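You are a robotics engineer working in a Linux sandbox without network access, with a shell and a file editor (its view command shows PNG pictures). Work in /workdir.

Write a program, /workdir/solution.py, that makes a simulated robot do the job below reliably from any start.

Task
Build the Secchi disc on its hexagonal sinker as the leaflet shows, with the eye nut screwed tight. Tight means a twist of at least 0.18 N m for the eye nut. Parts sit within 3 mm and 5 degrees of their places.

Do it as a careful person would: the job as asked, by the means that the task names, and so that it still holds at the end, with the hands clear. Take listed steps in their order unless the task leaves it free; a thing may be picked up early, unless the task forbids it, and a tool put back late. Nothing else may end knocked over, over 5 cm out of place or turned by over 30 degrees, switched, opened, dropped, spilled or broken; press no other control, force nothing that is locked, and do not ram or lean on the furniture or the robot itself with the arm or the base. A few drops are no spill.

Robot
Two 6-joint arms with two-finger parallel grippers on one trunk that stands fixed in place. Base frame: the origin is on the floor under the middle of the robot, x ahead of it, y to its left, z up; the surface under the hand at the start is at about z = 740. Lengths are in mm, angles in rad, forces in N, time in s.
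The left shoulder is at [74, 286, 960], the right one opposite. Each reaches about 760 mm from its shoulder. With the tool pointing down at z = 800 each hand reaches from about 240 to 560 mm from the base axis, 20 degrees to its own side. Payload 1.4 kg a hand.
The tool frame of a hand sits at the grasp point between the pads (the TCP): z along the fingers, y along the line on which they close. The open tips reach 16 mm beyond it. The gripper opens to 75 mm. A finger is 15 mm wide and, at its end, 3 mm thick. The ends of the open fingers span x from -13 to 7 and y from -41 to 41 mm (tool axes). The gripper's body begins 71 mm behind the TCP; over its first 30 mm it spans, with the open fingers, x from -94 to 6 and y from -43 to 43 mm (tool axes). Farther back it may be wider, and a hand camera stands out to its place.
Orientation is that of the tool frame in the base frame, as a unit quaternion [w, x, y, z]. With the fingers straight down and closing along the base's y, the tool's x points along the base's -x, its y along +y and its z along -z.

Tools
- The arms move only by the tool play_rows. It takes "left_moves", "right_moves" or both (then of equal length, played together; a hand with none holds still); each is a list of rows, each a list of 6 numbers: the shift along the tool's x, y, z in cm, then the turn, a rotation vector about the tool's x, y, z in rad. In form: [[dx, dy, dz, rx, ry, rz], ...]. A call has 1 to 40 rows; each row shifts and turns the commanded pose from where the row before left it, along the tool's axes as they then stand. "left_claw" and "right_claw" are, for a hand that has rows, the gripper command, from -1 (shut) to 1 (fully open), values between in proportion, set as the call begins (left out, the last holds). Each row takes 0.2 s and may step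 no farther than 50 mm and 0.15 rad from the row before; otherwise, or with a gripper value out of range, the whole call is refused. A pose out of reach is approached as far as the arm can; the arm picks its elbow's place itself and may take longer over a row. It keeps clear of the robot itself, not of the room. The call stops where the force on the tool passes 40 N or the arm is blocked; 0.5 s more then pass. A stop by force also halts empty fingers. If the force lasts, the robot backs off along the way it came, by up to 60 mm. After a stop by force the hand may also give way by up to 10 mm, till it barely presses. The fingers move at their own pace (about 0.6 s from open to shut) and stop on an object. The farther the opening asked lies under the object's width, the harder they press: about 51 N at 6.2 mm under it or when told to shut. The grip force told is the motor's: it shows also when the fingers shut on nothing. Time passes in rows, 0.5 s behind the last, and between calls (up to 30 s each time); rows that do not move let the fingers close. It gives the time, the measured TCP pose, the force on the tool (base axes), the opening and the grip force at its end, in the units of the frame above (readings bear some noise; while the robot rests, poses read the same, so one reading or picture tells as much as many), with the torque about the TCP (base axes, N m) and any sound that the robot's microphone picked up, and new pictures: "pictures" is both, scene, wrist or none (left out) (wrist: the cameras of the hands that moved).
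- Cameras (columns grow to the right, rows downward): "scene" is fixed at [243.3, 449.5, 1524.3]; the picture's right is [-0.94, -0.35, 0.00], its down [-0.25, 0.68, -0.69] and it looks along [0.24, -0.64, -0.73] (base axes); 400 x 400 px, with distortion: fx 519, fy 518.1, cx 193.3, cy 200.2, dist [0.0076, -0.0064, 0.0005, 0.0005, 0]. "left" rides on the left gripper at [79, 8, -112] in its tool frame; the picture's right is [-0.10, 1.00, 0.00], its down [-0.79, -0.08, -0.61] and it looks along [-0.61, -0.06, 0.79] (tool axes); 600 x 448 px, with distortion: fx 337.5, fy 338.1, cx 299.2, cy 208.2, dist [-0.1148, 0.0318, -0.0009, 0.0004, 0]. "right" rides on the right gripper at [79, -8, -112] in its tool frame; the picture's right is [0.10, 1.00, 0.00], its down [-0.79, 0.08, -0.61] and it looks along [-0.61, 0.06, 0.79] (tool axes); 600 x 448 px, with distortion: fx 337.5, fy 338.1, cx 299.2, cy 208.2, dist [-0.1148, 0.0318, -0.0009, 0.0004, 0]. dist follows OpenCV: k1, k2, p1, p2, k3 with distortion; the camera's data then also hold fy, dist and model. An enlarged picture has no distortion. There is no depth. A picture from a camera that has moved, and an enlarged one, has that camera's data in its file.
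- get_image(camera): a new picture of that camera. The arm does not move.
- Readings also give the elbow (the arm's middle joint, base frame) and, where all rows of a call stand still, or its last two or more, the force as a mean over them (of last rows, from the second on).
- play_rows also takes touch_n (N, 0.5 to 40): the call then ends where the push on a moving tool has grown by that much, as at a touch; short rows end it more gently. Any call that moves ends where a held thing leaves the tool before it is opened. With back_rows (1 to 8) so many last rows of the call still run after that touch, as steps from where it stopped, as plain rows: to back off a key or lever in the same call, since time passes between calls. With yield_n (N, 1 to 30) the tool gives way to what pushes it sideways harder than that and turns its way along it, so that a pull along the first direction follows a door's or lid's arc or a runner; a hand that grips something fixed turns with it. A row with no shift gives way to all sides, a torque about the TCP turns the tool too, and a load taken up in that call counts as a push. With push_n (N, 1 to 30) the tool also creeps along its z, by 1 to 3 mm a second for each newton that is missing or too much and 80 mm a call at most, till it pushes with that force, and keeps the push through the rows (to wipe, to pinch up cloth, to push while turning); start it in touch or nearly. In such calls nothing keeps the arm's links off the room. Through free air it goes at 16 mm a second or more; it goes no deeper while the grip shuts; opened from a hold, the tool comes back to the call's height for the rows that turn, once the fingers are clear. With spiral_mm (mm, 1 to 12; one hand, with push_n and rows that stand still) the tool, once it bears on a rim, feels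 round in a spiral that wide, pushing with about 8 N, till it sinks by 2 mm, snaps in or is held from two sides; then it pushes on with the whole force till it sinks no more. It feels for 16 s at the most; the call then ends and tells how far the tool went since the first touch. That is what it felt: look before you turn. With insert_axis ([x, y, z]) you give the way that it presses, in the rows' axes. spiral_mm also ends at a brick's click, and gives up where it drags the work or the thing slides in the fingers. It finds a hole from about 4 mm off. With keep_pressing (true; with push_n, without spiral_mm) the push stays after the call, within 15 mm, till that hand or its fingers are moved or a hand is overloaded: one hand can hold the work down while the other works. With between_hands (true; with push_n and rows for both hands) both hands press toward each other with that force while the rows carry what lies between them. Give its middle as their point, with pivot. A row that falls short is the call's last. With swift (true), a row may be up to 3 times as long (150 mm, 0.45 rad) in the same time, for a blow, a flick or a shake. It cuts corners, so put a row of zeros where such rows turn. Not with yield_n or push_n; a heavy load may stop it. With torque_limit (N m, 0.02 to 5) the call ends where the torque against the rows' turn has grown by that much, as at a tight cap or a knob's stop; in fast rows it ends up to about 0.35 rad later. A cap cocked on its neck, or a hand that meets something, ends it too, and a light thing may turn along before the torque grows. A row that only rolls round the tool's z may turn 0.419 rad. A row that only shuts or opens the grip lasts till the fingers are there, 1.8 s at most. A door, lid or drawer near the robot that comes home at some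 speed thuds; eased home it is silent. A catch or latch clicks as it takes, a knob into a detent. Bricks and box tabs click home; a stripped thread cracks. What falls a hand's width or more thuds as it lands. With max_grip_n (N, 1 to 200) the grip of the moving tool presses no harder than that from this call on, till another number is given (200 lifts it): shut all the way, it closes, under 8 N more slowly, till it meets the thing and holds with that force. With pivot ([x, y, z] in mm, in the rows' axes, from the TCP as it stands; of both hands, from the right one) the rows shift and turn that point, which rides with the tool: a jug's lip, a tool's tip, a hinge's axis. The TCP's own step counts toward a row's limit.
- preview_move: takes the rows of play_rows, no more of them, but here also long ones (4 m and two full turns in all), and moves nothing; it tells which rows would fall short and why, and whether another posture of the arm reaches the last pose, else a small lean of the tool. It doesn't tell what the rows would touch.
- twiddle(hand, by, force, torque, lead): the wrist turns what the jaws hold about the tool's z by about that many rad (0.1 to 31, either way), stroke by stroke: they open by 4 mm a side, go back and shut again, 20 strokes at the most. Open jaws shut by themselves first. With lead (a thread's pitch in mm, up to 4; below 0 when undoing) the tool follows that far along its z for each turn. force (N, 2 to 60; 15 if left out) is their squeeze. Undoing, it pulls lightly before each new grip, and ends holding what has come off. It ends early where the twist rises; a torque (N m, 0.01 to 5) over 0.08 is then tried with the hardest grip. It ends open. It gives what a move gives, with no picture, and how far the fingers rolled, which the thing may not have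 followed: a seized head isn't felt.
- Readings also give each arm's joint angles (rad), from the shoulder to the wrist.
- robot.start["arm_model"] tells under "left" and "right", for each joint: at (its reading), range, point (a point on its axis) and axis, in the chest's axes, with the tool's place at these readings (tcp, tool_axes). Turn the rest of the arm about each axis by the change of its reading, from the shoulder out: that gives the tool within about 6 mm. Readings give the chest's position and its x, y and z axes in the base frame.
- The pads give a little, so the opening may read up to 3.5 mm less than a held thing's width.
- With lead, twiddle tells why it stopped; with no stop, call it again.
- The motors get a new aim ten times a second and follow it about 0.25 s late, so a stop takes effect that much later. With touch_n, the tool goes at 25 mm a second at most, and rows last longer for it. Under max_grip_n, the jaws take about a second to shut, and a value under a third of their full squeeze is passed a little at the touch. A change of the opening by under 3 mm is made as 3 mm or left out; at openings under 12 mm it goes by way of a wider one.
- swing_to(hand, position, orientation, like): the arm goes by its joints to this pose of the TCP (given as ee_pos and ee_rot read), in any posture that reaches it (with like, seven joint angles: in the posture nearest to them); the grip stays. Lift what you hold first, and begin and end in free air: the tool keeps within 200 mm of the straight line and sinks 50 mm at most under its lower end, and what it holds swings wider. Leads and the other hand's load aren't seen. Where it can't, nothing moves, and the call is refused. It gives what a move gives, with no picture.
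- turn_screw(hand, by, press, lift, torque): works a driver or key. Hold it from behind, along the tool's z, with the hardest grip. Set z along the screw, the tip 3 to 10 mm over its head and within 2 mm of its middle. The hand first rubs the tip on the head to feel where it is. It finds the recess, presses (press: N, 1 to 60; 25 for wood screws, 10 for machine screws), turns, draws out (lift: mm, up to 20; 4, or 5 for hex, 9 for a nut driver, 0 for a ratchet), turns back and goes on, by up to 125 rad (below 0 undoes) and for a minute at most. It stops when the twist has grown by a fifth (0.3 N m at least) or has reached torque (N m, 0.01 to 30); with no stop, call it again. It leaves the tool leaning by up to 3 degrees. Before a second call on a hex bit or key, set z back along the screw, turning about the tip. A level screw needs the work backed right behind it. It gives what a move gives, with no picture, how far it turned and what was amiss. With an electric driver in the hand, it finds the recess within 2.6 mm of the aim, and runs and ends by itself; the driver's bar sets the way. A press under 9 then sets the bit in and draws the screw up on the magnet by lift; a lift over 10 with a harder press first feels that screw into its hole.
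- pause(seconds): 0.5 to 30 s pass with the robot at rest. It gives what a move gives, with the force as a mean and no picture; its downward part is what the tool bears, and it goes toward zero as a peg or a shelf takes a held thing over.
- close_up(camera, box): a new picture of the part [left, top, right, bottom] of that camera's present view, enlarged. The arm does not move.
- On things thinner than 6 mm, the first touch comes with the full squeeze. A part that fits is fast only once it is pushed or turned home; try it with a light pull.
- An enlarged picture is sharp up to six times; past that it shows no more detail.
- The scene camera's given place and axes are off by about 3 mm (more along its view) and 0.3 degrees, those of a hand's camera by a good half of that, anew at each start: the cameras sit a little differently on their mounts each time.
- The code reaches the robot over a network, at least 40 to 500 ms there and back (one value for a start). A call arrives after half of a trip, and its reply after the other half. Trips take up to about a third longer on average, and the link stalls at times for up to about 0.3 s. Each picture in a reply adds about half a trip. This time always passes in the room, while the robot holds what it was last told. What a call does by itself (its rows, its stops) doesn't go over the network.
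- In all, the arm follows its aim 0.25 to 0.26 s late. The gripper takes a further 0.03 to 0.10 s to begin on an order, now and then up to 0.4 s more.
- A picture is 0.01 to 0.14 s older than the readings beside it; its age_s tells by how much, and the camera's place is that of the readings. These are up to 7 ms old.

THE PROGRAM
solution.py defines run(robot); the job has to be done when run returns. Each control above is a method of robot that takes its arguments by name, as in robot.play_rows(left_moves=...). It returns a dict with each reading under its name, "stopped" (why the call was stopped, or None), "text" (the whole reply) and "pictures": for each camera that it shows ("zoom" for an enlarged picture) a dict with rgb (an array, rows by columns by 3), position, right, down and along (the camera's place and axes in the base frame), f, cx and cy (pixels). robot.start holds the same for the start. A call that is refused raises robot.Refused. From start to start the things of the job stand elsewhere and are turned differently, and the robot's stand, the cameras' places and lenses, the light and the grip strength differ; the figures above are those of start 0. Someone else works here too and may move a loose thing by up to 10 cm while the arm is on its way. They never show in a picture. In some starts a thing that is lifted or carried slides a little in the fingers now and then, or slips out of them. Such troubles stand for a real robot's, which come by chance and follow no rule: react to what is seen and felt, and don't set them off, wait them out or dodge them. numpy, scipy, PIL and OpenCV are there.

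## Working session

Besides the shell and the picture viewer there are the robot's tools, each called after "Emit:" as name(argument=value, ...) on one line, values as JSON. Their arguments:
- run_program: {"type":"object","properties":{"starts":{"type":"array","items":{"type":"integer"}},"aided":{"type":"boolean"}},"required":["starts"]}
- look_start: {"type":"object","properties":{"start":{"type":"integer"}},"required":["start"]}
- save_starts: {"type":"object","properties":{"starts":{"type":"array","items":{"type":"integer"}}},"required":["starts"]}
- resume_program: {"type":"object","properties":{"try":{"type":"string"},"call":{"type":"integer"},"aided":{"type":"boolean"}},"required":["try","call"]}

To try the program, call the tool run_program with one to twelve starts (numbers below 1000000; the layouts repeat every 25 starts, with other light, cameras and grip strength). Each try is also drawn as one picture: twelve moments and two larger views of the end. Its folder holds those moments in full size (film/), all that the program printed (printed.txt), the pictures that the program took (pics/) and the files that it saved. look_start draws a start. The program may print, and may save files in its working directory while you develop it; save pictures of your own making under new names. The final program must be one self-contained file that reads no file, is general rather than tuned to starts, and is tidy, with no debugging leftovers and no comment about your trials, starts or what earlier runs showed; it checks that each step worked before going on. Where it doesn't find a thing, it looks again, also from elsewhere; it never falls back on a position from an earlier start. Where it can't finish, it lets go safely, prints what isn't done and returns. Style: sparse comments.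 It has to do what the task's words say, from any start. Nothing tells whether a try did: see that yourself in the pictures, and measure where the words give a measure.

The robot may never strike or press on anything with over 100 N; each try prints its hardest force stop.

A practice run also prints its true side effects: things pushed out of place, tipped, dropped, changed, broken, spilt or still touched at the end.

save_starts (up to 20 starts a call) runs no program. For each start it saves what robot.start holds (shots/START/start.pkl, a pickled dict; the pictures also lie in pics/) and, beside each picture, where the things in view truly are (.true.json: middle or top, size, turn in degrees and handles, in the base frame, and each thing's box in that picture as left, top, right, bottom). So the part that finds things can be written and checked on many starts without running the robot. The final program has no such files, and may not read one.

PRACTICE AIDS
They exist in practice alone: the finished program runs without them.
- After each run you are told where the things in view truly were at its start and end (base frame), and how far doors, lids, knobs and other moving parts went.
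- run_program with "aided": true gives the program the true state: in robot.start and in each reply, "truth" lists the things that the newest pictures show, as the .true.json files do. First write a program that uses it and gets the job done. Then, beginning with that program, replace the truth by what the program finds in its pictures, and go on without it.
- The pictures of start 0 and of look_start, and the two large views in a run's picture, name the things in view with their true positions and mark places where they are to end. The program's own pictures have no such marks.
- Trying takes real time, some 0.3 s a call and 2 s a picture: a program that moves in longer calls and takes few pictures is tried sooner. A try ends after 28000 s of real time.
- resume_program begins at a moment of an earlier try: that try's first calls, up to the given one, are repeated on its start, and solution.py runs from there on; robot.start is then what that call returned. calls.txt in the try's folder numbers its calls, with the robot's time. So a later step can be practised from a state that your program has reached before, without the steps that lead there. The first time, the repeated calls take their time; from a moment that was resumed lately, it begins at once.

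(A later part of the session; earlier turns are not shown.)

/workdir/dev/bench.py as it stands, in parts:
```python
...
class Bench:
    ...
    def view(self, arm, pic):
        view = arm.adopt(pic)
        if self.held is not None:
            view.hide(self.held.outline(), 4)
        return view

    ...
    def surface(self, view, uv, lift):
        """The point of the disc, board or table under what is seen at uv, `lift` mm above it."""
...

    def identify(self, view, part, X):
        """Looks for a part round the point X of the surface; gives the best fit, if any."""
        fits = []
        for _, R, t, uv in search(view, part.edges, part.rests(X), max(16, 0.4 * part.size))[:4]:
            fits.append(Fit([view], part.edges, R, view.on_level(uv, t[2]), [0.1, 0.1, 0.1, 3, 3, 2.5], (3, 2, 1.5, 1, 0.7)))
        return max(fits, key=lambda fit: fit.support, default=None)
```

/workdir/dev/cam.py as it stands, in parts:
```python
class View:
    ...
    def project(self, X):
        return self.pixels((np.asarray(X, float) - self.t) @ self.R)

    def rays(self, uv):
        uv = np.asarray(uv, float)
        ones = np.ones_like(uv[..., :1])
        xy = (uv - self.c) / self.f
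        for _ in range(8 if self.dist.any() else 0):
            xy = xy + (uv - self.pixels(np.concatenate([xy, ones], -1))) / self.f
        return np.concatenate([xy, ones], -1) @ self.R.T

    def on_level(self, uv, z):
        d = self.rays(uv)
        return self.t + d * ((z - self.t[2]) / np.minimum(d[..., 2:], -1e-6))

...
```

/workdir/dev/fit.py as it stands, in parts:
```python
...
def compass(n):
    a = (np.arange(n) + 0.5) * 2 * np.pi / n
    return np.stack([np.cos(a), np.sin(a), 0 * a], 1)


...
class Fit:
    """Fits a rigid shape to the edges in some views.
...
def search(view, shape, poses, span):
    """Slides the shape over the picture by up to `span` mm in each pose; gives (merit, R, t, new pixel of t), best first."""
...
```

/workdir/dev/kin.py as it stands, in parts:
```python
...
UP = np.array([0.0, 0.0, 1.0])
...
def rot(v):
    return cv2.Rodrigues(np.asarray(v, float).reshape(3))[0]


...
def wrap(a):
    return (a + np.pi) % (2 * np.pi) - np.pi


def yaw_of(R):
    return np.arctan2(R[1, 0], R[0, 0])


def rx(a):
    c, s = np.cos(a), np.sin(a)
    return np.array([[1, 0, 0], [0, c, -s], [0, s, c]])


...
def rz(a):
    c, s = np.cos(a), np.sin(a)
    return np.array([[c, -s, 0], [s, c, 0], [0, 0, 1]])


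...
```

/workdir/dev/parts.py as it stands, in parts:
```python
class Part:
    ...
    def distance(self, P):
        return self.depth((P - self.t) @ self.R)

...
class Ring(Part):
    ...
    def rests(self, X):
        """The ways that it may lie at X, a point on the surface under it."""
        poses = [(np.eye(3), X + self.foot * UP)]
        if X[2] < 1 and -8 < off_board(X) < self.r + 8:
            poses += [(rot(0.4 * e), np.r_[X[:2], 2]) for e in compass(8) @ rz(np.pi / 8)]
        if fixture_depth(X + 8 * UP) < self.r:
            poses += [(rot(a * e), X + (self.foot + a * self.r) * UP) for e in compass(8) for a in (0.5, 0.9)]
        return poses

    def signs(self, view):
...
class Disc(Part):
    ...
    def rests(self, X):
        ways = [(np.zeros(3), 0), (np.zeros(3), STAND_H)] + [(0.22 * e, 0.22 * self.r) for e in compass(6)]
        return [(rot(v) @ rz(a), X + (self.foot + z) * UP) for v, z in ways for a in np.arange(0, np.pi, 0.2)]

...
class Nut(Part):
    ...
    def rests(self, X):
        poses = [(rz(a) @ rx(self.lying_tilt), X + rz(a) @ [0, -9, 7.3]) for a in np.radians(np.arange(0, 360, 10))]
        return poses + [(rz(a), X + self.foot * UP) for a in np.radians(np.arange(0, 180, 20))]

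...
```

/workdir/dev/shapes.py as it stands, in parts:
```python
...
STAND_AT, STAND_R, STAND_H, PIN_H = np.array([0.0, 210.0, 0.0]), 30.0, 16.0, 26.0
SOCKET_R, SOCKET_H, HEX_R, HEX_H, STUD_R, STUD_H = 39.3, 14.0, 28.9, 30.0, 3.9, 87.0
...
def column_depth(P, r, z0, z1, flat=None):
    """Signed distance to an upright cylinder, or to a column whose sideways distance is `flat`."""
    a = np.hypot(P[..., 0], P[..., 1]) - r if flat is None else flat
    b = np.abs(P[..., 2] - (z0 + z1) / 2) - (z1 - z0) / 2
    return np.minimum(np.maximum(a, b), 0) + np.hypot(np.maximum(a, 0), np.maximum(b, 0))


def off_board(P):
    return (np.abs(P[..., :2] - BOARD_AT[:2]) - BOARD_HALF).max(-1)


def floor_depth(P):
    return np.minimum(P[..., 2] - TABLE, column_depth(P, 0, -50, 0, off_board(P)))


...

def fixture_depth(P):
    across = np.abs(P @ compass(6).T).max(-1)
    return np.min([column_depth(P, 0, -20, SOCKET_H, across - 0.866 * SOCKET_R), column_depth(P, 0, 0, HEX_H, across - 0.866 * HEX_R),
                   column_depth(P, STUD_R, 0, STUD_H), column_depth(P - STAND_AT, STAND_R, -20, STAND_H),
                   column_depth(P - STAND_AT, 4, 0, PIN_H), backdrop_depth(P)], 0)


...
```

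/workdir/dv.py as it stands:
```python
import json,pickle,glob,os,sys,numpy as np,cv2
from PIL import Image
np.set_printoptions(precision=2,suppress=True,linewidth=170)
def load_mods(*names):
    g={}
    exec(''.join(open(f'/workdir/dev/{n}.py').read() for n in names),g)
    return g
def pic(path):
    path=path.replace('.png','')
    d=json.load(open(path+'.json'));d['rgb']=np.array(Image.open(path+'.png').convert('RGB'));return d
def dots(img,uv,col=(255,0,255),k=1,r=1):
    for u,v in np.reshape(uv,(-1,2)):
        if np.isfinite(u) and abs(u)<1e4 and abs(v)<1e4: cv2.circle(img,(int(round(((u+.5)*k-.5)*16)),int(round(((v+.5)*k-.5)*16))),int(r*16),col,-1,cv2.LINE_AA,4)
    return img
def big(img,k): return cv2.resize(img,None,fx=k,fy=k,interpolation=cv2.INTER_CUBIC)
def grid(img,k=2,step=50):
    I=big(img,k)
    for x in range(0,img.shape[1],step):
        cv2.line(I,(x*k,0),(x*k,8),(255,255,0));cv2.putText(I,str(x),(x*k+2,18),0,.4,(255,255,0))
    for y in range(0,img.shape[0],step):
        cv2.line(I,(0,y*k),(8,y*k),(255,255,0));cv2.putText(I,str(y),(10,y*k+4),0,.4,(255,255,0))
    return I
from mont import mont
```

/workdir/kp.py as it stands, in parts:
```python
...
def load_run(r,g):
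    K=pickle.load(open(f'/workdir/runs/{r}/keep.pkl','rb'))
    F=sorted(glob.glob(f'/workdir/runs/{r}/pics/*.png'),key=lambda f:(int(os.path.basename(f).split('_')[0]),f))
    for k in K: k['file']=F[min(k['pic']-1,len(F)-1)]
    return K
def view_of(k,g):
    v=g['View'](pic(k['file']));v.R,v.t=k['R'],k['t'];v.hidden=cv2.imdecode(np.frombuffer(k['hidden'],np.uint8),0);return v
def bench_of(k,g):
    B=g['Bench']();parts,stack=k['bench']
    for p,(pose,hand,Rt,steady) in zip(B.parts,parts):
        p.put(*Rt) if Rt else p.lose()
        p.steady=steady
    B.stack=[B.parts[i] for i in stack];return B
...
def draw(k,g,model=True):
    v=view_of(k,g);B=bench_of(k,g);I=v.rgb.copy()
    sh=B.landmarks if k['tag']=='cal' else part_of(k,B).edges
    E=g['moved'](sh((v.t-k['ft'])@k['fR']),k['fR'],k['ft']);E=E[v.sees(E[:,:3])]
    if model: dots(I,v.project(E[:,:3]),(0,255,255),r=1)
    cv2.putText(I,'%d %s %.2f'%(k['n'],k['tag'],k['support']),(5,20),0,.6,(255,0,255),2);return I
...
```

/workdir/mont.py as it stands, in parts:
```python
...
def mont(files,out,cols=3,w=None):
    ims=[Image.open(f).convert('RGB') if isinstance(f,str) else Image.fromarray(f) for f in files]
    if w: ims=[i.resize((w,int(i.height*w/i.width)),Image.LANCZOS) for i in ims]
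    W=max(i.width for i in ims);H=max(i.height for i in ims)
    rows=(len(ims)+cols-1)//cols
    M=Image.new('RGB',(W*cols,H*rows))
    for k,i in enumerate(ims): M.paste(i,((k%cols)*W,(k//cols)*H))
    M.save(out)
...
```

```bash
cd /workdir && python3 - <<'E'
from kp import *
g=load_mods('kin','cam','fit','shapes','parts','arm','bench');K=load_run('019_start126',g)
ims=[]
for k in K:
    if k['n'] in (494,505,509,580,584,251): ims.append(draw(k,g)); print(k['n'],k['file'],k['t'],k['R'][:,2])
mont(ims,'m.png',3)
E
```

```text
251 /workdir/runs/019_start126/pics/285_zoom.png [-128.66  260.23  127.53] [ 0.89 -0.37 -0.28]
494 /workdir/runs/019_start126/pics/541_zoom.png [-228.98  176.89   51.23] [ 0.45 -0.88 -0.16]
505 /workdir/runs/019_start126/pics/552_zoom.png [-230.5   175.54   36.26] [ 0.46 -0.88 -0.15]
509 /workdir/runs/019_start126/pics/556_zoom.png [-222.7   170.39   76.03] [ 0.46 -0.88 -0.13]
580 /workdir/runs/019_start126/pics/630_zoom.png [-250.54  103.     37.63] [ 0.4  -0.9  -0.16]
584 /workdir/runs/019_start126/pics/634_zoom.png [-244.77   95.71   78.7 ] [ 0.4  -0.91 -0.13]
```

View /workdir/m.png

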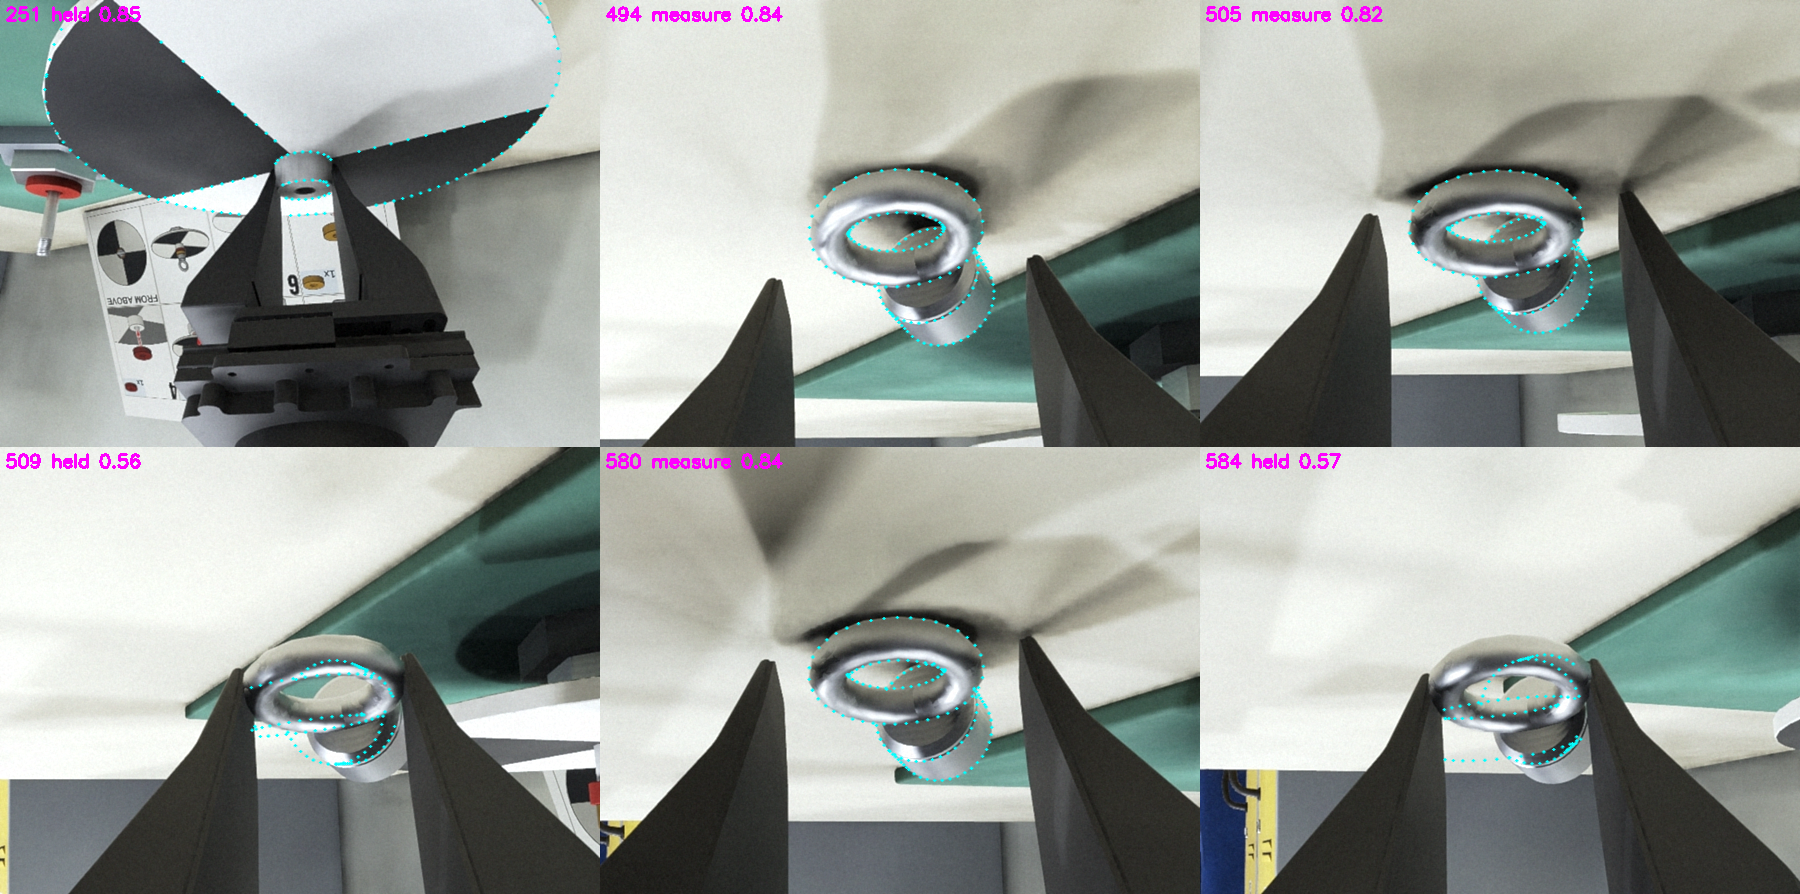

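```bash
cd /workdir && cat > sm.sh <<'E'
#!/bin/bash
# compact summary of a run's log
for r in "$@"; do echo "== $r"; grep -E 'Trying|STOPPED|SOUND|\] (try|aside|gone|STEP|sweep|lost|tight)|Not done|Secchi|Traceback|Error|hands are' runs/$r/printed.txt | sed -E "s/ board .* cpu.*//; s/'//g; s/stopped in //; s/; the commanded.*//; s/ +/ /g; s/cushion, disc, cushion, collar/4/" | cut -c1-150 | head -${N:-45}; done
E
chmod +x sm.sh; ./sm.sh 019_start131 019_start137 019_start148; grep -E 'measure disc' runs/019_start1{30,31,37,48}/printed.txt | awk '$7+0>45 || $8+0>45|| $9+0>45' | cut -c1-170
```

```text
== 019_start131
[18] STEP []
[74] try [0. 0.] [0.41 0.21] [ 0.39 0.4 79.57]
[90] STEP [cushion]
[93] gone disc ERR [0. 0. 0.] yaw -90.0 tilt 0
[123] aside collar [-165.89 -54.55 -3.68] [-0. -0. 1.] [-0.91 0.41 -0.19] ERR [ 0.1 0.4 -0.7] yaw 108.0 tilt 1
[128] STEP [cushion]
[179] try [0. 0.] [-0.04 -0.34] [-0.69 1.24 80.39]
[196] STEP [cushion, disc]
[234] try [0. 0.] [ 0.74 -0.19] [ 1.99 0.55 79.32]
[246] STEP [cushion, disc, cushion]
[278] try [0. 0.] [-0.02 -1. ] [ 0.31 0.91 80.26]
[289] STEP [4]
Trying again: there is no way to take the eye nut
[317] STEP [4]
Trying again: there is no way to take the eye nut
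[344] STEP [4]
[374] aside collar [ -41.22 -154.93 4.04] [ 0.01 -0. 1. ] [-1.13 0.04 -0.44] ERR [-0.2 2.1 -1. ] yaw 78.0 tilt 1
[381] STEP [cushion, disc, cushion]
[408] aside cushion [-163.14 -4.17 -3.48] [-0. -0. 1.] [1.82 0.78 0.34] ERR [-1.1 -1.2 -0.5] yaw -46.0 tilt 2
[413] STEP [cushion, disc]
[449] aside disc [-180.18 174.42 9.77] [-0.04 -0.01 1. ] [9.34 4.31 4.59] ERR [-0.1 -0.6 -0.2] yaw -70.0 tilt 3
[454] STEP [cushion]
[496] aside eye nut [ 61.18 269.69 33.24] [-0.01 -0.19 0.98] [ 1.19 -0.28 0.43] ERR [-0.7 -0.1 -0.1] yaw 4.0 tilt 12
[501] STEP [cushion]
[554] try [0. 0.] [0. 0.53] [ 0.26 -0.39 78.76]
[567] STEP [cushion, disc]
[604] try [0. 0.] [ 0.55 -0.43] [ 1.34 1.12 87.34]
[616] try [-1.4 -0.53] [-1.64 -0.36] [-2.4 -0.82 79.43]
Trying again: the cushion does not sit on the stud
[627] STEP [cushion, disc]
[630] STEP [cushion, disc, cushion]
[671] try [0. 0.] [0.37 0.11] [-0.88 -0.81 81.05]
[681] STEP [4]
[736] try [0. 0.] [0.54 0.67] [ 0.81 -0.42 82.13]
[743] STEP [4, eye nut]
[743] sweep right [ 6.45 0.45 1.56 -0.84]
The Secchi disc is built and its eye nut is tight.
== 019_start137
[17] STEP []
[57] try [0. 0.] [-0.27 0.81] [-0.29 0.34 79.39]
[72] STEP [cushion]
[97] aside eye nut [-190. -54.57 -0.5 ] [ 0.64 0.73 -0.24] [0. 0.38 0.46] ERR [-0.2 -0.3 0.1] yaw 138.0 tilt 104
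[101] STEP [cushion]
[158] try [0. 0.] [ 0.18 -0.35] [-0.48 -0.58 79.04]
[171] STEP [cushion, disc]
[175] gone cushion ERR [45.2 31.4 -0.2] yaw -34.0 tilt 0
[208] try [0. 0.] [ 0.45 -0.35] [ 0.3 0.16 78.77]
[220] STEP [cushion, disc, cushion]
[258] try [0. 0.] [0.23 0.56] [ 0.08 -0.36 78.8 ]
[269] STEP [4]
[300] aside eye nut [-188.8 -54.06 25.85] [0.12 0.28 0.95] [1.16 0.88 0.58] ERR [-0.6 0.1 0.7] yaw 156.0 tilt 18
[305] STEP [4]
[344] try [0. 0.] [-0.36 0.09] [ 1.11 0.66 82.44]
[351] STEP [4, eye nut]
[351] sweep left [ 6.45 0.45 0.72 -1.68]
The Secchi disc is built and its eye nut is tight.
== 019_start148
[17] STEP []
[69] try [0. 0.] [0.04 0.24] [ 1.48 1.95 86.77]
[79] try [-1.33 -0.7 ] [-0.99 -1.29] [ 0.2 0.75 86.76]
[93] try [-1.77 -0.93] [-1.89 -0.95] [ 0.26 0.13 86.03]
[110] try [2.68 0.28] [2.97 0.26] [ 4.5 2.33 86.86]
[129] try [-2.45 -0.72] [-2.97 -1.47] [-1.61 -0.22 77.05]
[138] gone cushion ERR [-0.7 0.3 42.2] yaw 140.0 tilt 0
[140] STEP [cushion]
[164] aside eye nut [-191.98 -55.92 -1.89] [-0.62 0.75 -0.24] [-1.86 -0.9 -0.94] ERR [-0.9 0.2 -1.3] yaw -140.0 tilt 104
[168] STEP [cushion]
[220] try [0. 0.] [-0.2 -0.02] [-0.32 -0.31 81.31]
[234] STEP [cushion, disc]
[266] try [0. 0.] [0.31 0.07] [ 1.32 0.8 80.43]
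[277] STEP [cushion, disc, cushion]
Trying again: there is no way to take the collar
[278] STEP [cushion, disc, cushion]
[317] try [0. 0.] [-0.3 -0.08] [ 0.05 -0.58 78.2 ]
[327] STEP [4]
[355] aside eye nut [-188.76 -6.41 25.43] [-0.16 -0.3 0.94] [ 1.23 -1.33 0.08] ERR [-1.7 -1.4 -0.7] yaw -20.0 tilt 21
[360] STEP [4]
[395] try [0. 0.] [-0.22 -0.15] [ 1.06 0.15 81.69]
[402] STEP [4, eye nut]
[402] sweep right [ 5.33 1.15 1.56 -0.6 ]
[422] STOPPED row 1 (right hand): the held thing left the tool
[454] STOPPED row 1 (right hand): the held thing left the tool
[467] STOPPED row 1 (right hand): the held thing left the tool
[488] STOPPED row 1 (right hand): the held thing left the tool
[523] STOPPED row 1 (right hand): the held thing left the tool
[545] STOPPED row 1 (right hand): the held thing left the tool
The Secchi disc is built and its eye nut is tight.
runs/019_start130/printed.txt:[113] measure disc 0.84 135 [  0.59 209.94  28.75] [0. 0. 1.] -0.1 ERR [ 0.6 -0.1 -0.3] yaw -90.0 tilt 0
runs/019_start130/printed.txt:[117] measure disc 0.89 139 [  0.59 210.    28.8 ] [0. 0. 1.] -0.1 ERR [ 0.6 -0.  -0.2] yaw -90.0 tilt 0
runs/019_start130/printed.txt:[121] measure disc 0.83 144 [  0.85 210.25  28.44] [0.01 0.   1.  ] -0.0 ERR [ 0.8  0.2 -0.6] yaw -90.0 tilt 0
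runs/019_start130/printed.txt:[170] measure disc 0.79 175 [-0.93  0.74 52.41] [0. 0. 1.] 0.1 ERR [-0.9  0.7  1.4] yaw -90.0 tilt 0
runs/019_start131/printed.txt:[146] measure disc 0.93 127 [ -0.77 210.01  30.16] [0. 0. 1.] 0.0 ERR [-0.8 -0.   1.2] yaw -90.0 tilt 0
runs/019_start131/printed.txt:[150] measure disc 0.88 148 [ -0.65 210.1   30.22] [0. 0. 1.] 0.0 ERR [-0.7  0.1  1.2] yaw -90.0 tilt 0
runs/019_start131/printed.txt:[155] measure disc 0.9 146 [ -0.14 209.49  30.1 ] [0. 0. 1.] -0.1 ERR [-0.1 -0.5  1.1] yaw -90.0 tilt 0
runs/019_start131/printed.txt:[196] measure disc 0.92 173 [-0.26  0.35 52.17] [0. 0. 1.] -0.1 ERR [-1.3  0.3  1.2] yaw -90.0 tilt 0
runs/019_start131/printed.txt:[417] measure disc 0.89 129 [ 0.1   0.13 51.26] [ 0. -0.  1.] -0.3 ERR [-0.9  0.1  0.3] yaw -90.0 tilt 0
runs/019_start131/printed.txt:[422] measure disc 0.83 129 [ 0.18  0.19 51.32] [ 0. -0.  1.] -0.3 ERR [-0.8  0.2  0.3] yaw -90.0 tilt 0
runs/019_start131/printed.txt:[427] measure disc 0.8 131 [-0.75  0.41 50.7 ] [-0. -0.  1.] -0.3 ERR [-1.8  0.4 -0.3] yaw -90.0 tilt 0
runs/019_start131/printed.txt:[454] measure disc 0.93 126 [-181.29  175.4     9.6 ] [-0.05  0.    1.  ] 20.2 ERR [-1.1  0.4 -0.4] yaw -70.0 tilt 3
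runs/019_start131/printed.txt:[510] measure disc 0.91 132 [-180.93  175.73    9.35] [-0.05  0.    1.  ] 20.1 ERR [-0.8  0.7 -0.6] yaw -70.0 tilt 3
runs/019_start131/printed.txt:[513] measure disc 0.86 134 [-180.93  175.6     9.28] [-0.05  0.    1.  ] 20.1 ERR [-0.8  0.6 -0.7] yaw -70.0 tilt 3
runs/019_start131/printed.txt:[520] measure disc 0.87 137 [-180.41  175.28    8.96] [-0.05  0.    1.  ] 20.1 ERR [-0.3  0.3 -1. ] yaw -70.0 tilt 3
runs/019_start131/printed.txt:[567] measure disc 0.92 170 [-1.32 -0.43 51.79] [-0.  0.  1.] -0.0 ERR [-1.3  0.6  0.8] yaw -90.0 tilt 0
runs/019_start137/printed.txt:[110] measure disc 0.92 130 [  0.65 210.03  28.93] [-0.  0.  1.] -0.2 ERR [ 0.7  0.  -0.1] yaw -90.0 tilt 0
runs/019_start137/printed.txt:[114] measure disc 0.95 132 [  0.37 210.08  28.92] [-0. -0.  1.] -0.1 ERR [ 0.4  0.1 -0.1] yaw -90.0 tilt 0
runs/019_start137/printed.txt:[119] measure disc 0.91 133 [  0.56 210.23  28.95] [-0. -0.  1.] -0.1 ERR [ 0.6  0.2 -0. ] yaw -90.0 tilt 0
runs/019_start137/printed.txt:[171] measure disc 0.8 172 [-0.16 -0.12 51.47] [-0.  0.  1.] 0.0 ERR [-0.2 -0.1  0.5] yaw -90.0 tilt 0
runs/019_start148/printed.txt:[177] measure disc 0.87 134 [  0.05 209.8   29.4 ] [-0. -0.  1.] -0.0 ERR [ 0.1 -0.2  0.4] yaw -90.0 tilt 0
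runs/019_start148/printed.txt:[181] measure disc 0.9 146 [  0.06 209.02  29.71] [-0. -0.  1.] -0.1 ERR [ 0.1 -1.   0.7] yaw -90.0 tilt 0
runs/019_start148/printed.txt:[186] measure disc 0.82 141 [ -0.11 209.96  30.06] [-0. -0.  1.] -0.1 ERR [-0.1 -0.   1.1] yaw -90.0 tilt 0
runs/019_start148/printed.txt:[234] measure disc 0.85 175 [-0.82  1.02 51.99] [-0.  0.  1.] -0.3 ERR [-0.8  0.   1. ] yaw -90.0 tilt 0
```

```bash
cd /workdir && grep -E 'spot|gone|grasp|measure eye|Trying' runs/019_start131/printed.txt | head -48 | cut -c1-170 | grep -v 'grasp \(cushion\|disc\|collar\)'; echo; awk -F'[][]' '$2>=59 && $2<=140' runs/019_start148/printed.txt | grep -v 'cal ' | cut -c1-150 | sed -E 's/ +/ /g' | sed -n '1,22p;50,75p'
```

```text
[6] spot cushion [-64.5   80.91   0.  ] (0.98, array([-51.17,  82.37,   2.88]), array([-0.02, -0.  ,  1.  ]))
[7] spot collar [-110.08  -48.34   -8.  ] (0.94, array([-108.42,  -60.15,    2.8 ]), array([-0.49, -0.01,  0.87]))
[8] spot eye nut [-84.27 276.61   0.  ] (0.16, array([-94.62, 282.44,   6.9 ]), array([ 0.11, -0.98, -0.17]))
[9] spot eye nut [  27.5  -232.46   -8.  ] (0.61, array([  16.89, -237.07,   22.63]), array([-0.03,  0.08,  1.  ]))
[12] spot cushion [  -0.1  -244.17   -8.  ] (0.99, array([  17.04, -248.72,   -4.95]), array([-0.01, -0.  ,  1.  ]))
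[93] gone disc ERR [0. 0. 0.] yaw -90.0 tilt 0
[94] spot disc [-51.33 139.51   0.  ] (0.53, array([-95.98,  71.08,  37.11]), array([0.11, 0.18, 0.98]))
[117] spot disc [-88.59 183.59   0.  ] (0.22, array([-110.  ,  103.36,   36.18]), array([0.16, 0.01, 0.99]))
[127] spot disc [-86.07 200.02   0.  ] (0.21, array([-117.88,  156.96,   34.81]), array([0.04, 0.2 , 0.98]))
[132] spot disc [-32.53 175.84   0.  ] (0.34, array([ -4.01, 209.62,  31.71]), array([0.08, 0.09, 0.99]))
[133] spot disc [ 55.9  266.24   0.  ] (0.07, array([ 20.26, 227.55,  28.33]), array([ 0.04, -0.01,  1.  ]))
[138] spot disc [-35.82 182.1    0.  ] (0.94, array([ -0.87, 209.59,  30.76]), array([-0.,  0.,  1.]))
[289] grasp eye nut right 33.1 [  14.61 -242.38   29.08] 1.34 0.63 49.5
[293] measure eye nut 0.18 121 [  32.96 -223.44   -0.93] [-0.31  0.89 -0.33] -162.2 ERR [  22.  -305.2   -7.8] yaw -152.0 tilt 104
[307] spot eye nut [  5.56 -85.05   0.  ] (0.14, array([ 15.04, -82.95,   8.01]), array([-0.97,  0.04, -0.22]))
[312] spot eye nut [-81.74 -61.56  44.  ] (0.13, array([-88.53, -64.27,  51.2 ]), array([ 0.92,  0.21, -0.31]))
[316] spot eye nut [-0.6  99.75  0.  ] (0.97, array([10.2 , 81.26,  7.02]), array([ 0.  ,  0.97, -0.26]))
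Trying again: there is no way to take the eye nut
[320] spot eye nut [ -1.04 100.16   0.  ] (0.46, array([ 8.49, 84.13, 29.8 ]), array([-0.04,  0.05,  1.  ]))
[321] spot eye nut [ 224.74 -286.6    -8.  ] (0.29, array([ 259.19, -292.02,   -1.44]), array([ 0.81,  0.53, -0.27]))
[331] spot eye nut [ 94.02 301.31   0.  ] (0.16, array([ 79.18, 294.32,   7.27]), array([ 0.22,  0.94, -0.25]))
[334] spot eye nut [ 35.11 -91.01   0.  ] (0.14, array([ 37.44, -75.99,   7.33]), array([ 0.96,  0.15, -0.24]))
[339] spot eye nut [-56.62 -85.52  44.  ] (0.13, array([ -69.78, -101.64,   51.28]), array([ 0.95, -0.05, -0.32]))
[343] spot eye nut [-6.58 97.82  0.  ] (0.93, array([10.31, 80.94,  7.61]), array([ 0.18,  0.95, -0.24]))
Trying again: there is no way to take the eye nut
[349] spot eye nut [225.08 278.98  -8.  ] (0.32, array([228.78, 269.11,  -0.77]), array([ 0.63, -0.74, -0.23]))
[367] spot eye nut [  99.38 -139.38   -0.  ] (0.27, array([  70.27, -139.07,    7.54]), array([ 0.96, -0.14, -0.25]))
[368] spot eye nut [ 49.39 -49.02   0.  ] (0.0, array([108.85, -31.95,   7.3 ]), array([ 0.96,  0.17, -0.24]))
[369] spot eye nut [ 26.32 -85.55   0.  ] (0.3, array([ 27.95, -70.3 ,   6.55]), array([ 0.78,  0.54, -0.3 ]))
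[378] spot eye nut [ 100.33 -146.92    0.  ] (0.34, array([ 120.29, -144.93,    6.67]), array([ 0.66,  0.7 , -0.27]))
[379] spot eye nut [ 34.72 -54.31   0.  ] (0.0, array([ 42.67, -49.78,   7.3 ]), array([ 0.97, -0.  , -0.24]))
[380] spot eye nut [-57.89 -35.01   0.  ] (0.31, array([-44.52, -13.66,   5.89]), array([-0.03,  0.96, -0.29]))
[401] spot eye nut [ 53.6  -51.16   0.  ] (0.0, array([ 98.99, -22.09,   7.3 ]), array([ 0.74,  0.62, -0.24]))
[402] spot eye nut [21.03 98.24  0.  ] (0.78, array([33.31, 95.46,  7.31]), array([ 0.95,  0.15, -0.27]))

[60] held cushion 0.98 71 [ 5.65 -0.02 11.18] [-0.7 0. -0.72] 30.8 [ 0.03 0.23 95.8 ] ERR [-2. -0.8 0.8] yaw 137.0 tilt 1
[61] down [ 0.26 -0.41 91.81] [ 1.55 -1.83 -3.22] [ 5.5 2.4 -0.2] 2.5 30.8
[62] down [ 0.44 0.41 90.3 ] [ 0.9 -1.67 -4.19] [ 0. 0.1 -0.1] 3.5 30.8
[63] down [ 1.04 0.1 88.56] [ 0. -1.54 -4.97] [-0.5 0.6 0.9] 4.3 30.8
[64] down [ 1.36 0.34 88.08] [-1.21 -1.12 -6.97] [1.5 1.9 1.7] 6.3 30.8
[65] down [ 1.06 0.1 87.08] [-1.41 -1.63 -8.45] [-9.5 -6.1 0.5] 7.8 30.8
[66] down [ 1.18 0.82 87.68] [ -2.58 -1.4 -11.53] [1.3 0.8 2. ] 10.9 30.8
[67] down [ 1.33 0.83 87.28] [ -2.58 -1.7 -13.62] [-0.5 -0.3 3.6] 13.0 30.8
[68] down [ 1.79 1.24 86.97] [ -3.48 -1.2 -15.8 ] [-3.2 -2.8 4.8] 15.2 30.8
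[69] held cushion 0.96 71 [ 5.75 0.75 11.38] [-0.7 -0. -0.71] 30.8 [ 1.45 1.92 90.77] ERR [-2.5 0.9 -0.2] yaw 137.0 tilt 1
[69] try [0. 0.] [0.04 0.24] [ 1.48 1.95 86.77]
[72] held cushion 1.0 70 [ 5.49 0.3 11.19] [-0.7 -0. -0.71] 30.8 [-0.94 -1.28 93.08] ERR [-1.9 -1.3 1.1] yaw 137.0 tilt 0
[73] down [-0.18 -1.07 89.39] [0.35 2.01 2.97] [3.6 2.7 2. ] 2.8 30.8
[74] down [-1.12 -0.72 90.08] [ 0.91 1.28 -0.21] [-2.6 -2. -0.5] 6.0 30.8
[75] down [-0.06 0.41 90.57] [ 0.04 -0.26 -3.21] [ 0.3 -0.5 0.6] 9.0 30.8
[76] down [-0.21 0.75 89.67] [-0.06 -0.06 -4.81] [ 0.3 -0.1 0.6] 10.6 30.8
[77] down [ 0. 0.89 87.86] [-0.36 -0.06 -5.51] [-0.5 -0.1 0.2] 11.3 30.8
[78] down [ 0.06 1.24 87.57] [-0.46 -0.26 -7.72] [ 0.1 -0.9 2.6] 13.5 30.8
[79] held cushion 0.98 71 [ 6.13 -0.19 11.69] [-0.7 -0. -0.71] 30.8 [ 0.17 0.74 90.76] ERR [-1.8 -0.3 -0.2] yaw 137.0 tilt 1
[79] try [-1.33 -0.7 ] [-0.99 -1.29] [ 0.2 0.75 86.76]
[84] held cushion 0.96 70 [ 5.83 0.02 11.55] [-0.7 -0. -0.71] 30.8 [-1.89 -0.94 96.02] ERR [-1.9 -0.9 1. ] yaw 137.0 tilt 1
[85] down [-1.09 -0.37 92.03] [ 1.05 -0.06 0.75] [2.5 1.3 0. ] 2.5 30.8
[127] down [-1.31 0.13 80.93] [-0.15 -0.01 -5.56] [-0.1 -0.6 0.8] 11.2 30.8
[128] down [-1.18 0.08 78.23] [-0.45 0.39 -5.36] [-3.7 -1.2 0.7] 11.0 30.8
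[129] held cushion 0.99 72 [ 6.89 -0.15 11.87] [-0.7 0. -0.71] 30.8 [-1.63 -0.22 81.05] ERR [-2.6 -0.2 0.1] yaw 137.0 tilt 1
[129] try [-2.45 -0.72] [-2.97 -1.47] [-1.61 -0.22 77.05]
[130] down [-1.63 -0.21 72.82] [-0.49 0.54 -8.1 ] [-3.1 -2.1 2.8] 2.8 30.8
[131] down [-1.49 -0.23 72.43] [ -0.82 1.11 -14.66] [-2.8 -1.4 4.8] 9.4 30.8
[132] down [ 0.25 0.31 72.24] [ -1.72 -0.79 -21.41] [-12.3 -5.9 6.7] 16.2 30.8
[136] travel right [-62.06 -32.26 158.03] 31.2 1
[138] gone cushion ERR [-0.7 0.3 42.2] yaw 140.0 tilt 0
[139] on stud cushion 0.94 [ 0.54 -0.05 34.37]
[140] measure cushion 0.94 96 [ 0.38 -0.03 34.52] [-0.01 -0. 1. ] -0.0 ERR [-0.6 -0. 0.5] yaw 140.0 tilt 0
[140] STEP ['cushion'] board [592.0, 30.0, 757.0] -90.0 cpu 8
[140] grasp eye nut right 8.6 [-77.51 -52.32 18.34] 0.52 0.5 49.5
```

```bash
cd /workdir && python3 - <<'E'
from kp import *
g=load_mods('kin','cam','fit','shapes','parts','arm','bench');K=load_run('019_start133',g)
ims=[draw(k,g) for k in K if k['n'] in (299,351,404,413,434,510)]
mont(ims,'m.png',3)
E
```

```text
(no output)
```

View /workdir/m.png

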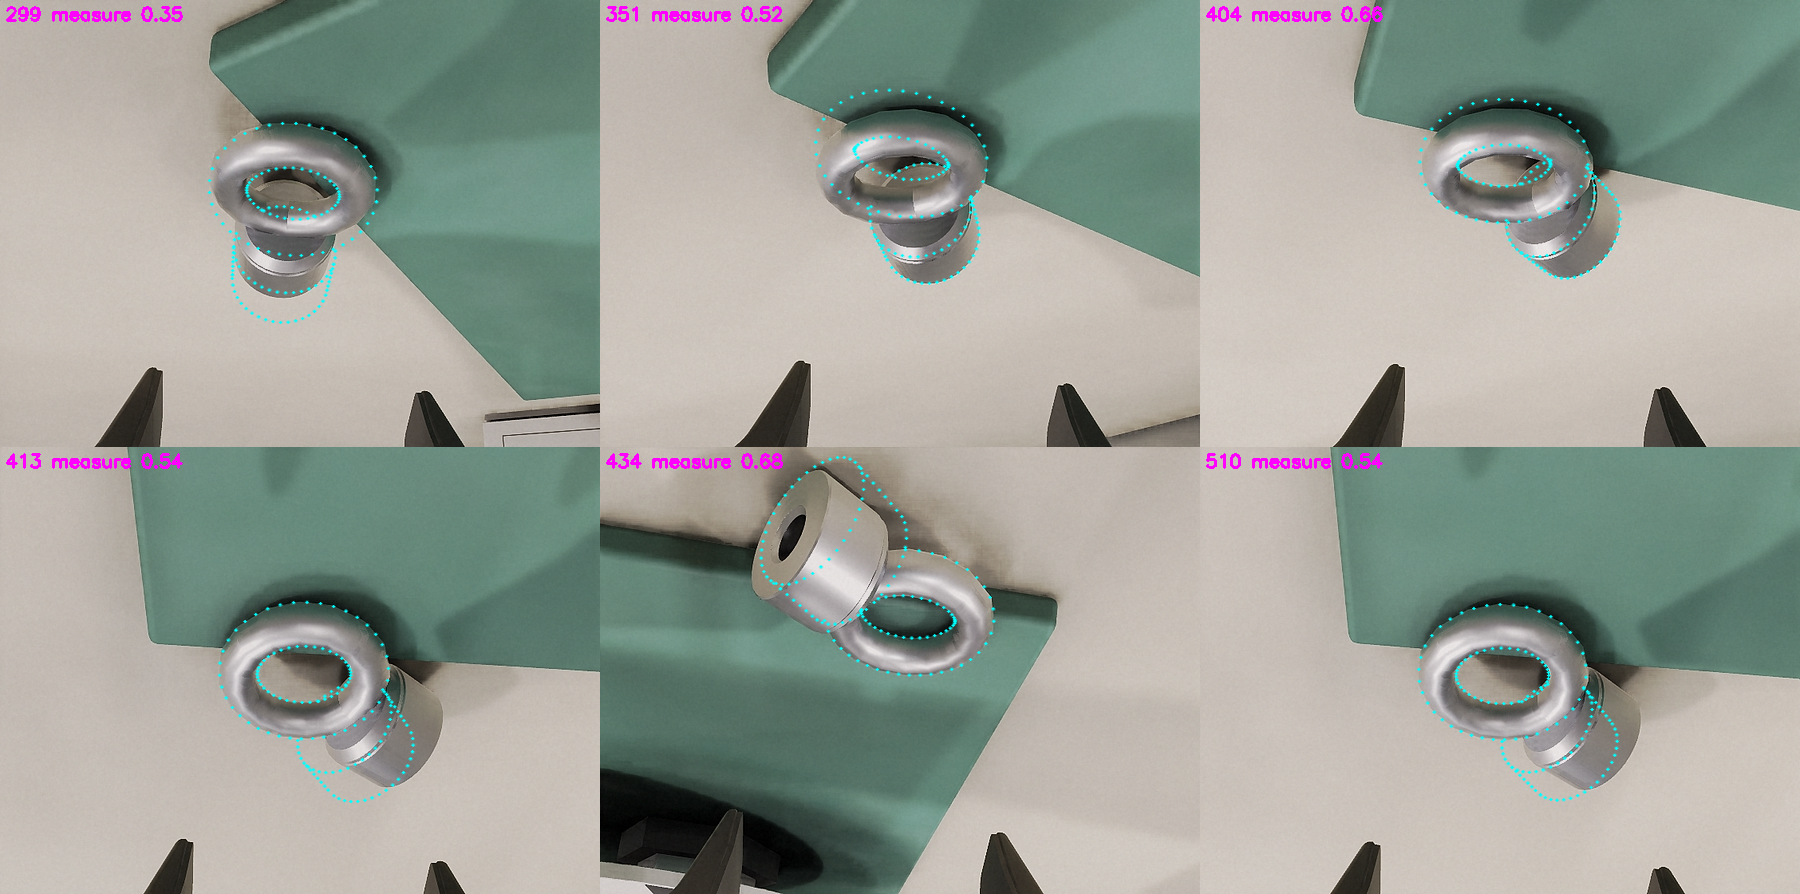

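```bash
cd /workdir && mkdir -p old/dev3 && cp dev/*.py old/dev3/ && python3 - <<'E'
import re
s=open('dev/fit.py').read()
s+='''

def hunt(view, shape, poses, span, cov, place=None, best=None):
    """Fits the shape from the likeliest poses, then from turns of the best fit for as long as that helps.

    `place` gives the point on a pixel's ray at which a pose starts; without it, the pose keeps its distance.
    """
    for again in range(4):
        known = best
        for _, R, t, uv in search(view, shape, poses, span)[:4]:
            t = place(R, t, uv) if place else view.t + view.rays(uv) * ((t - view.t) @ view.R[:, 2])
            fit = Fit([view], shape, R, t, cov, (3, 2, 1.5, 1, 0.7, 0.5))
            if best is None or (fit.support > best.support + 0.02 and fit.count > 0.7 * best.count):
                best = fit
        if best is None or not 0.3 < best.support < 0.85 or (again and best is known):
            break
        poses, span = [(rot(v) @ best.R, best.t) for v in 0.2 * np.mgrid[-1:2, -1:2, -2:3].reshape(3, -1).T], 7
    return best
'''
open('dev/fit.py','w').write(s)
s=open('dev/bench.py').read()
i=s.index('    def identify(')
s=s[:i]+'''    def identify(self, view, part, X, best=None):
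        """Looks for a part round the point X of the surface; gives the best fit, if any."""
        def lay(R, t, uv):
            for _ in range(3):
                t = view.on_level(uv, t[2])
                P = part.skin @ R.T + t
                t = t - UP * (P[:, 2] - X[2] if X[2] > 1 else np.minimum(floor_depth(P), stand_depth(P))).min()
            return t
        return hunt(view, part.edges, part.rests(X), max(16, 0.4 * part.size), [0.15, 0.15, 0.15, 3, 3, 2.5], lay, best)
'''
open('dev/bench.py','w').write(s)
s=open('dev/shapes.py').read()
s=s.replace('''def fixture_depth(P):''','''def stand_depth(P):
    return column_depth(P - STAND_AT, STAND_R, -20, STAND_H)


def fixture_depth(P):''').replace("column_depth(P, STUD_R, 0, STUD_H), column_depth(P - STAND_AT, STAND_R, -20, STAND_H),\n                   column_depth(P - STAND_AT, 4, 0, PIN_H)","column_depth(P, STUD_R, 0, STUD_H), stand_depth(P), column_depth(P - STAND_AT, 4, 0, PIN_H)")
open('dev/shapes.py','w').write(s)
s=open('dev/parts.py').read()
s=s.replace('''        poses = [(rz(a) @ rx(self.lying_tilt), X + rz(a) @ [0, -9, 7.3]) for a in np.radians(np.arange(0, 360, 10))]
''','''        tilts = self.lying_tilt + np.array([0, -0.26, 0.22] if X[2] < 1 and abs(off_board(X)) < 40 else [0])
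        poses = [(rz(a) @ rx(tilt), X + rz(a) @ [0, -9, 7.3]) for a in np.radians(np.arange(0, 360, 10)) for tilt in tilts]
''')
open('dev/parts.py','w').write(s)
E
cat > nt.py <<'E'
from kp import *
import time
g=load_mods('kin','cam','fit','shapes','parts','arm','bench');globals().update(g)
rng=np.random.default_rng(0)
bad=[];n=0
for r in sys.argv[1:]:
    K=load_run(r,g)
    for k in K:
        if k['name']!='eye nut' or k['true'] is None or k['tag'] not in('measure','spot') or k['true'][0][2]>40: continue
        c,yaw,tilt=k['true'];v=view_of(k,g);B=bench_of(k,g)
        if np.linalg.norm(v.project(c)-[300,224])>150: continue
        X=B.surface(v,v.project(c),8)+np.r_[rng.normal(0,5,2),0]
        t0=time.time();f=B.identify(v,B.nut,X);dt=time.time()-t0
        e=f.t-6.5*f.R[:,2]-c;ey=wrap(yaw_of(f.R)-np.radians(yaw));et=np.degrees(np.arccos(f.R[2,2]))-tilt
        ey=np.degrees(wrap(2*ey)/2);n+=1
        ok=np.linalg.norm(e)<3.5 and abs(ey)<5 and abs(et)<5
        if not ok or f.support<0.75:
            print(r,k['n'],'%.2f'%f.support,f.count,e,'%.0f %.0f'%(ey,et),tilt,'%.1fs'%dt,'' if ok else 'BAD')
            k=dict(k,fR=f.R,ft=f.t,support=f.support);bad.append(draw(k,g))
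print(n)
if bad: mont(bad[:9],'m.png',3)
E
OMP_NUM_THREADS=1 python3 nt.py 019_start126 019_start130 019_start131 019_start133 019_start137 019_start148
```

```text
019_start126 505 0.62 84 [ 6.46 -0.28 -1.86] -11 -1 104 0.2s BAD
019_start130 349 0.50 86 [ -2.93  45.18 -16.25] -1 115 0 0.3s BAD
019_start130 352 0.59 74 [-2.08 31.62 -9.97] 15 115 0 0.3s BAD
019_start130 359 0.25 145 [  2.54  71.3  -15.12] 2 107 0 0.1s BAD
019_start131 467 0.71 145 [-0.83  1.31  0.74] 0 -2 104 0.3s 
019_start131 685 0.58 79 [  4.46 -33.65 -15.68] 4 117 0 0.5s BAD
019_start131 688 0.56 79 [  4.75 -69.8  -17.68] -4 106 0 0.3s BAD
019_start131 696 0.71 96 [  6.44 -49.74 -12.06] 5 117 0 0.4s BAD
019_start131 706 0.37 110 [  1.21 -37.94 -12.85] -26 90 0 0.5s BAD
019_start133 404 0.53 121 [-6.18 22.84  9.74] -23 -13 89 0.4s BAD
019_start133 457 0.65 82 [3.8  5.54 4.25] -23 27 89 0.3s BAD
019_start137 310 0.50 106 [ 16.41  44.75 -14.55] 3 101 0 0.2s BAD
019_start137 313 0.25 94 [ 19.38  76.88 -16.08] 23 106 0 0.1s BAD
019_start137 317 0.77 95 [ 16.55  44.15 -12.41] 25 121 0 0.4s BAD
019_start148 153 0.56 96 [-3.58  1.96 -2.41] 10 3 104 0.3s BAD
019_start148 365 0.58 106 [ 17.72  51.09 -16.83] -5 101 0 0.2s BAD
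019_start148 369 0.64 80 [ 14.23  43.1  -11.97] 2 113 0 0.3s BAD
67
```

```bash
cd /workdir && python3 - <<'E'
s=open('dev/bench.py').read()
s=s.replace('''        return hunt(view, part.edges, part.rests(X), max''','''        uv, middle = view.project(X + 8 * UP), part.skin.mean(0)
        poses = [(R, view.on_level(uv, z + R[2] @ middle) - R @ middle) for R, z in part.rests(X)]
        return hunt(view, part.edges, poses, max''')
open('dev/bench.py','w').write(s)
s=open('dev/parts.py').read()
s=s.replace('''        """The ways that it may lie at X, a point on the surface under it."""
        poses = [(np.eye(3), X + self.foot * UP)]
        if X[2] < 1 and -8 < off_board(X) < self.r + 8:
            poses += [(rot(0.4 * e), np.r_[X[:2], 2]) for e in compass(8) @ rz(np.pi / 8)]
        if fixture_depth(X + 8 * UP) < self.r:
            poses += [(rot(a * e), X + (self.foot + a * self.r) * UP) for e in compass(8) for a in (0.5, 0.9)]
        return poses
''','''        """The axes and heights with which it may lie at X, a point on the surface under it."""
        poses = [(np.eye(3), X[2] + self.foot)]
        if X[2] < 1 and -8 < off_board(X) < self.r + 8:
            poses += [(rot(0.4 * e), 2.0) for e in compass(8) @ rz(np.pi / 8)]
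        if fixture_depth(X + 8 * UP) < self.r:
            poses += [(rot(a * e), X[2] + self.foot + a * self.r) for e in compass(8) for a in (0.5, 0.9)]
        return poses
''')
s=s.replace("return [(rot(v) @ rz(a), X + (self.foot + z) * UP) for v, z in ways","return [(rot(v) @ rz(a), X[2] + self.foot + z) for v, z in ways")
s=s.replace("poses = [(rz(a) @ rx(tilt), X + rz(a) @ [0, -9, 7.3]) for","poses = [(rz(a) @ rx(tilt), X[2] + 7.3) for")
s=s.replace("return poses + [(rz(a), X + self.foot * UP) for a in","return poses + [(rz(a), X[2] + self.foot) for a in")
open('dev/parts.py','w').write(s)
E
OMP_NUM_THREADS=1 python3 nt.py 019_start126 019_start130 019_start131 019_start133 019_start137 019_start148
```

```text
019_start126 494 0.66 86 [ 13.75 -15.41  -2.57] -11 2 104 0.2s BAD
019_start126 505 0.64 85 [ 5.42  0.76 -1.64] -12 0 104 0.2s BAD
019_start126 568 0.60 84 [-4.47  9.17  2.21] -15 8 104 0.3s BAD
019_start126 580 0.69 140 [-1.02  1.51 -0.62] 1 1 104 0.2s 
019_start130 317 0.61 77 [-5.01 24.21  4.82] 9 14 104 0.3s BAD
019_start130 322 0.59 76 [-3.68 43.55  7.88] 4 21 104 0.4s BAD
019_start130 349 0.56 78 [ -0.02  29.31 -13.89] -3 118 0 0.4s BAD
019_start130 352 0.62 79 [ -1.84  48.9  -11.92] 18 108 0 0.4s BAD
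019_start130 359 0.33 145 [  0.05  68.6  -18.32] 6 105 0 0.2s BAD
019_start131 467 0.53 90 [-2.26  7.45  2.91] 4 5 104 0.3s BAD
019_start131 470 0.67 73 [-7.54 21.27  3.94] -2 13 104 0.4s BAD
019_start131 479 0.64 73 [-0.48  3.66 -0.94] 0 -0 104 0.3s BAD
019_start131 685 0.58 89 [  4.18 -34.73 -15.14] 8 115 0 0.4s BAD
019_start131 688 0.53 81 [  4.5  -67.92 -16.44] -5 105 0 0.3s BAD
019_start131 696 0.73 94 [  6.92 -50.69 -11.88] 7 116 0 0.4s BAD
019_start131 706 0.74 93 [  6.38 -50.82 -10.97] 9 115 0 0.4s BAD
019_start133 404 0.56 139 [-3.19 10.98  6.12] -1 -3 89 0.3s BAD
019_start133 457 0.58 78 [-6.48 16.35  8.7 ] -37 37 89 0.4s BAD
019_start137 276 0.59 83 [ 3.28  4.55 -0.16] 13 1 104 0.2s BAD
019_start137 305 0.71 107 [-1.19 -1.08  1.65] 3 1 0 0.2s 
019_start137 313 0.32 83 [ 37.03  77.19 -15.32] -2 104 0 0.2s BAD
019_start148 332 0.70 143 [0.02 0.73 0.36] 1 1 104 0.3s 
019_start148 360 0.72 93 [-1.86  0.42  1.17] -0 5 0 0.3s BAD
019_start148 369 0.70 84 [ 13.95  41.8  -11.13] -6 112 0 0.4s BAD
67
```

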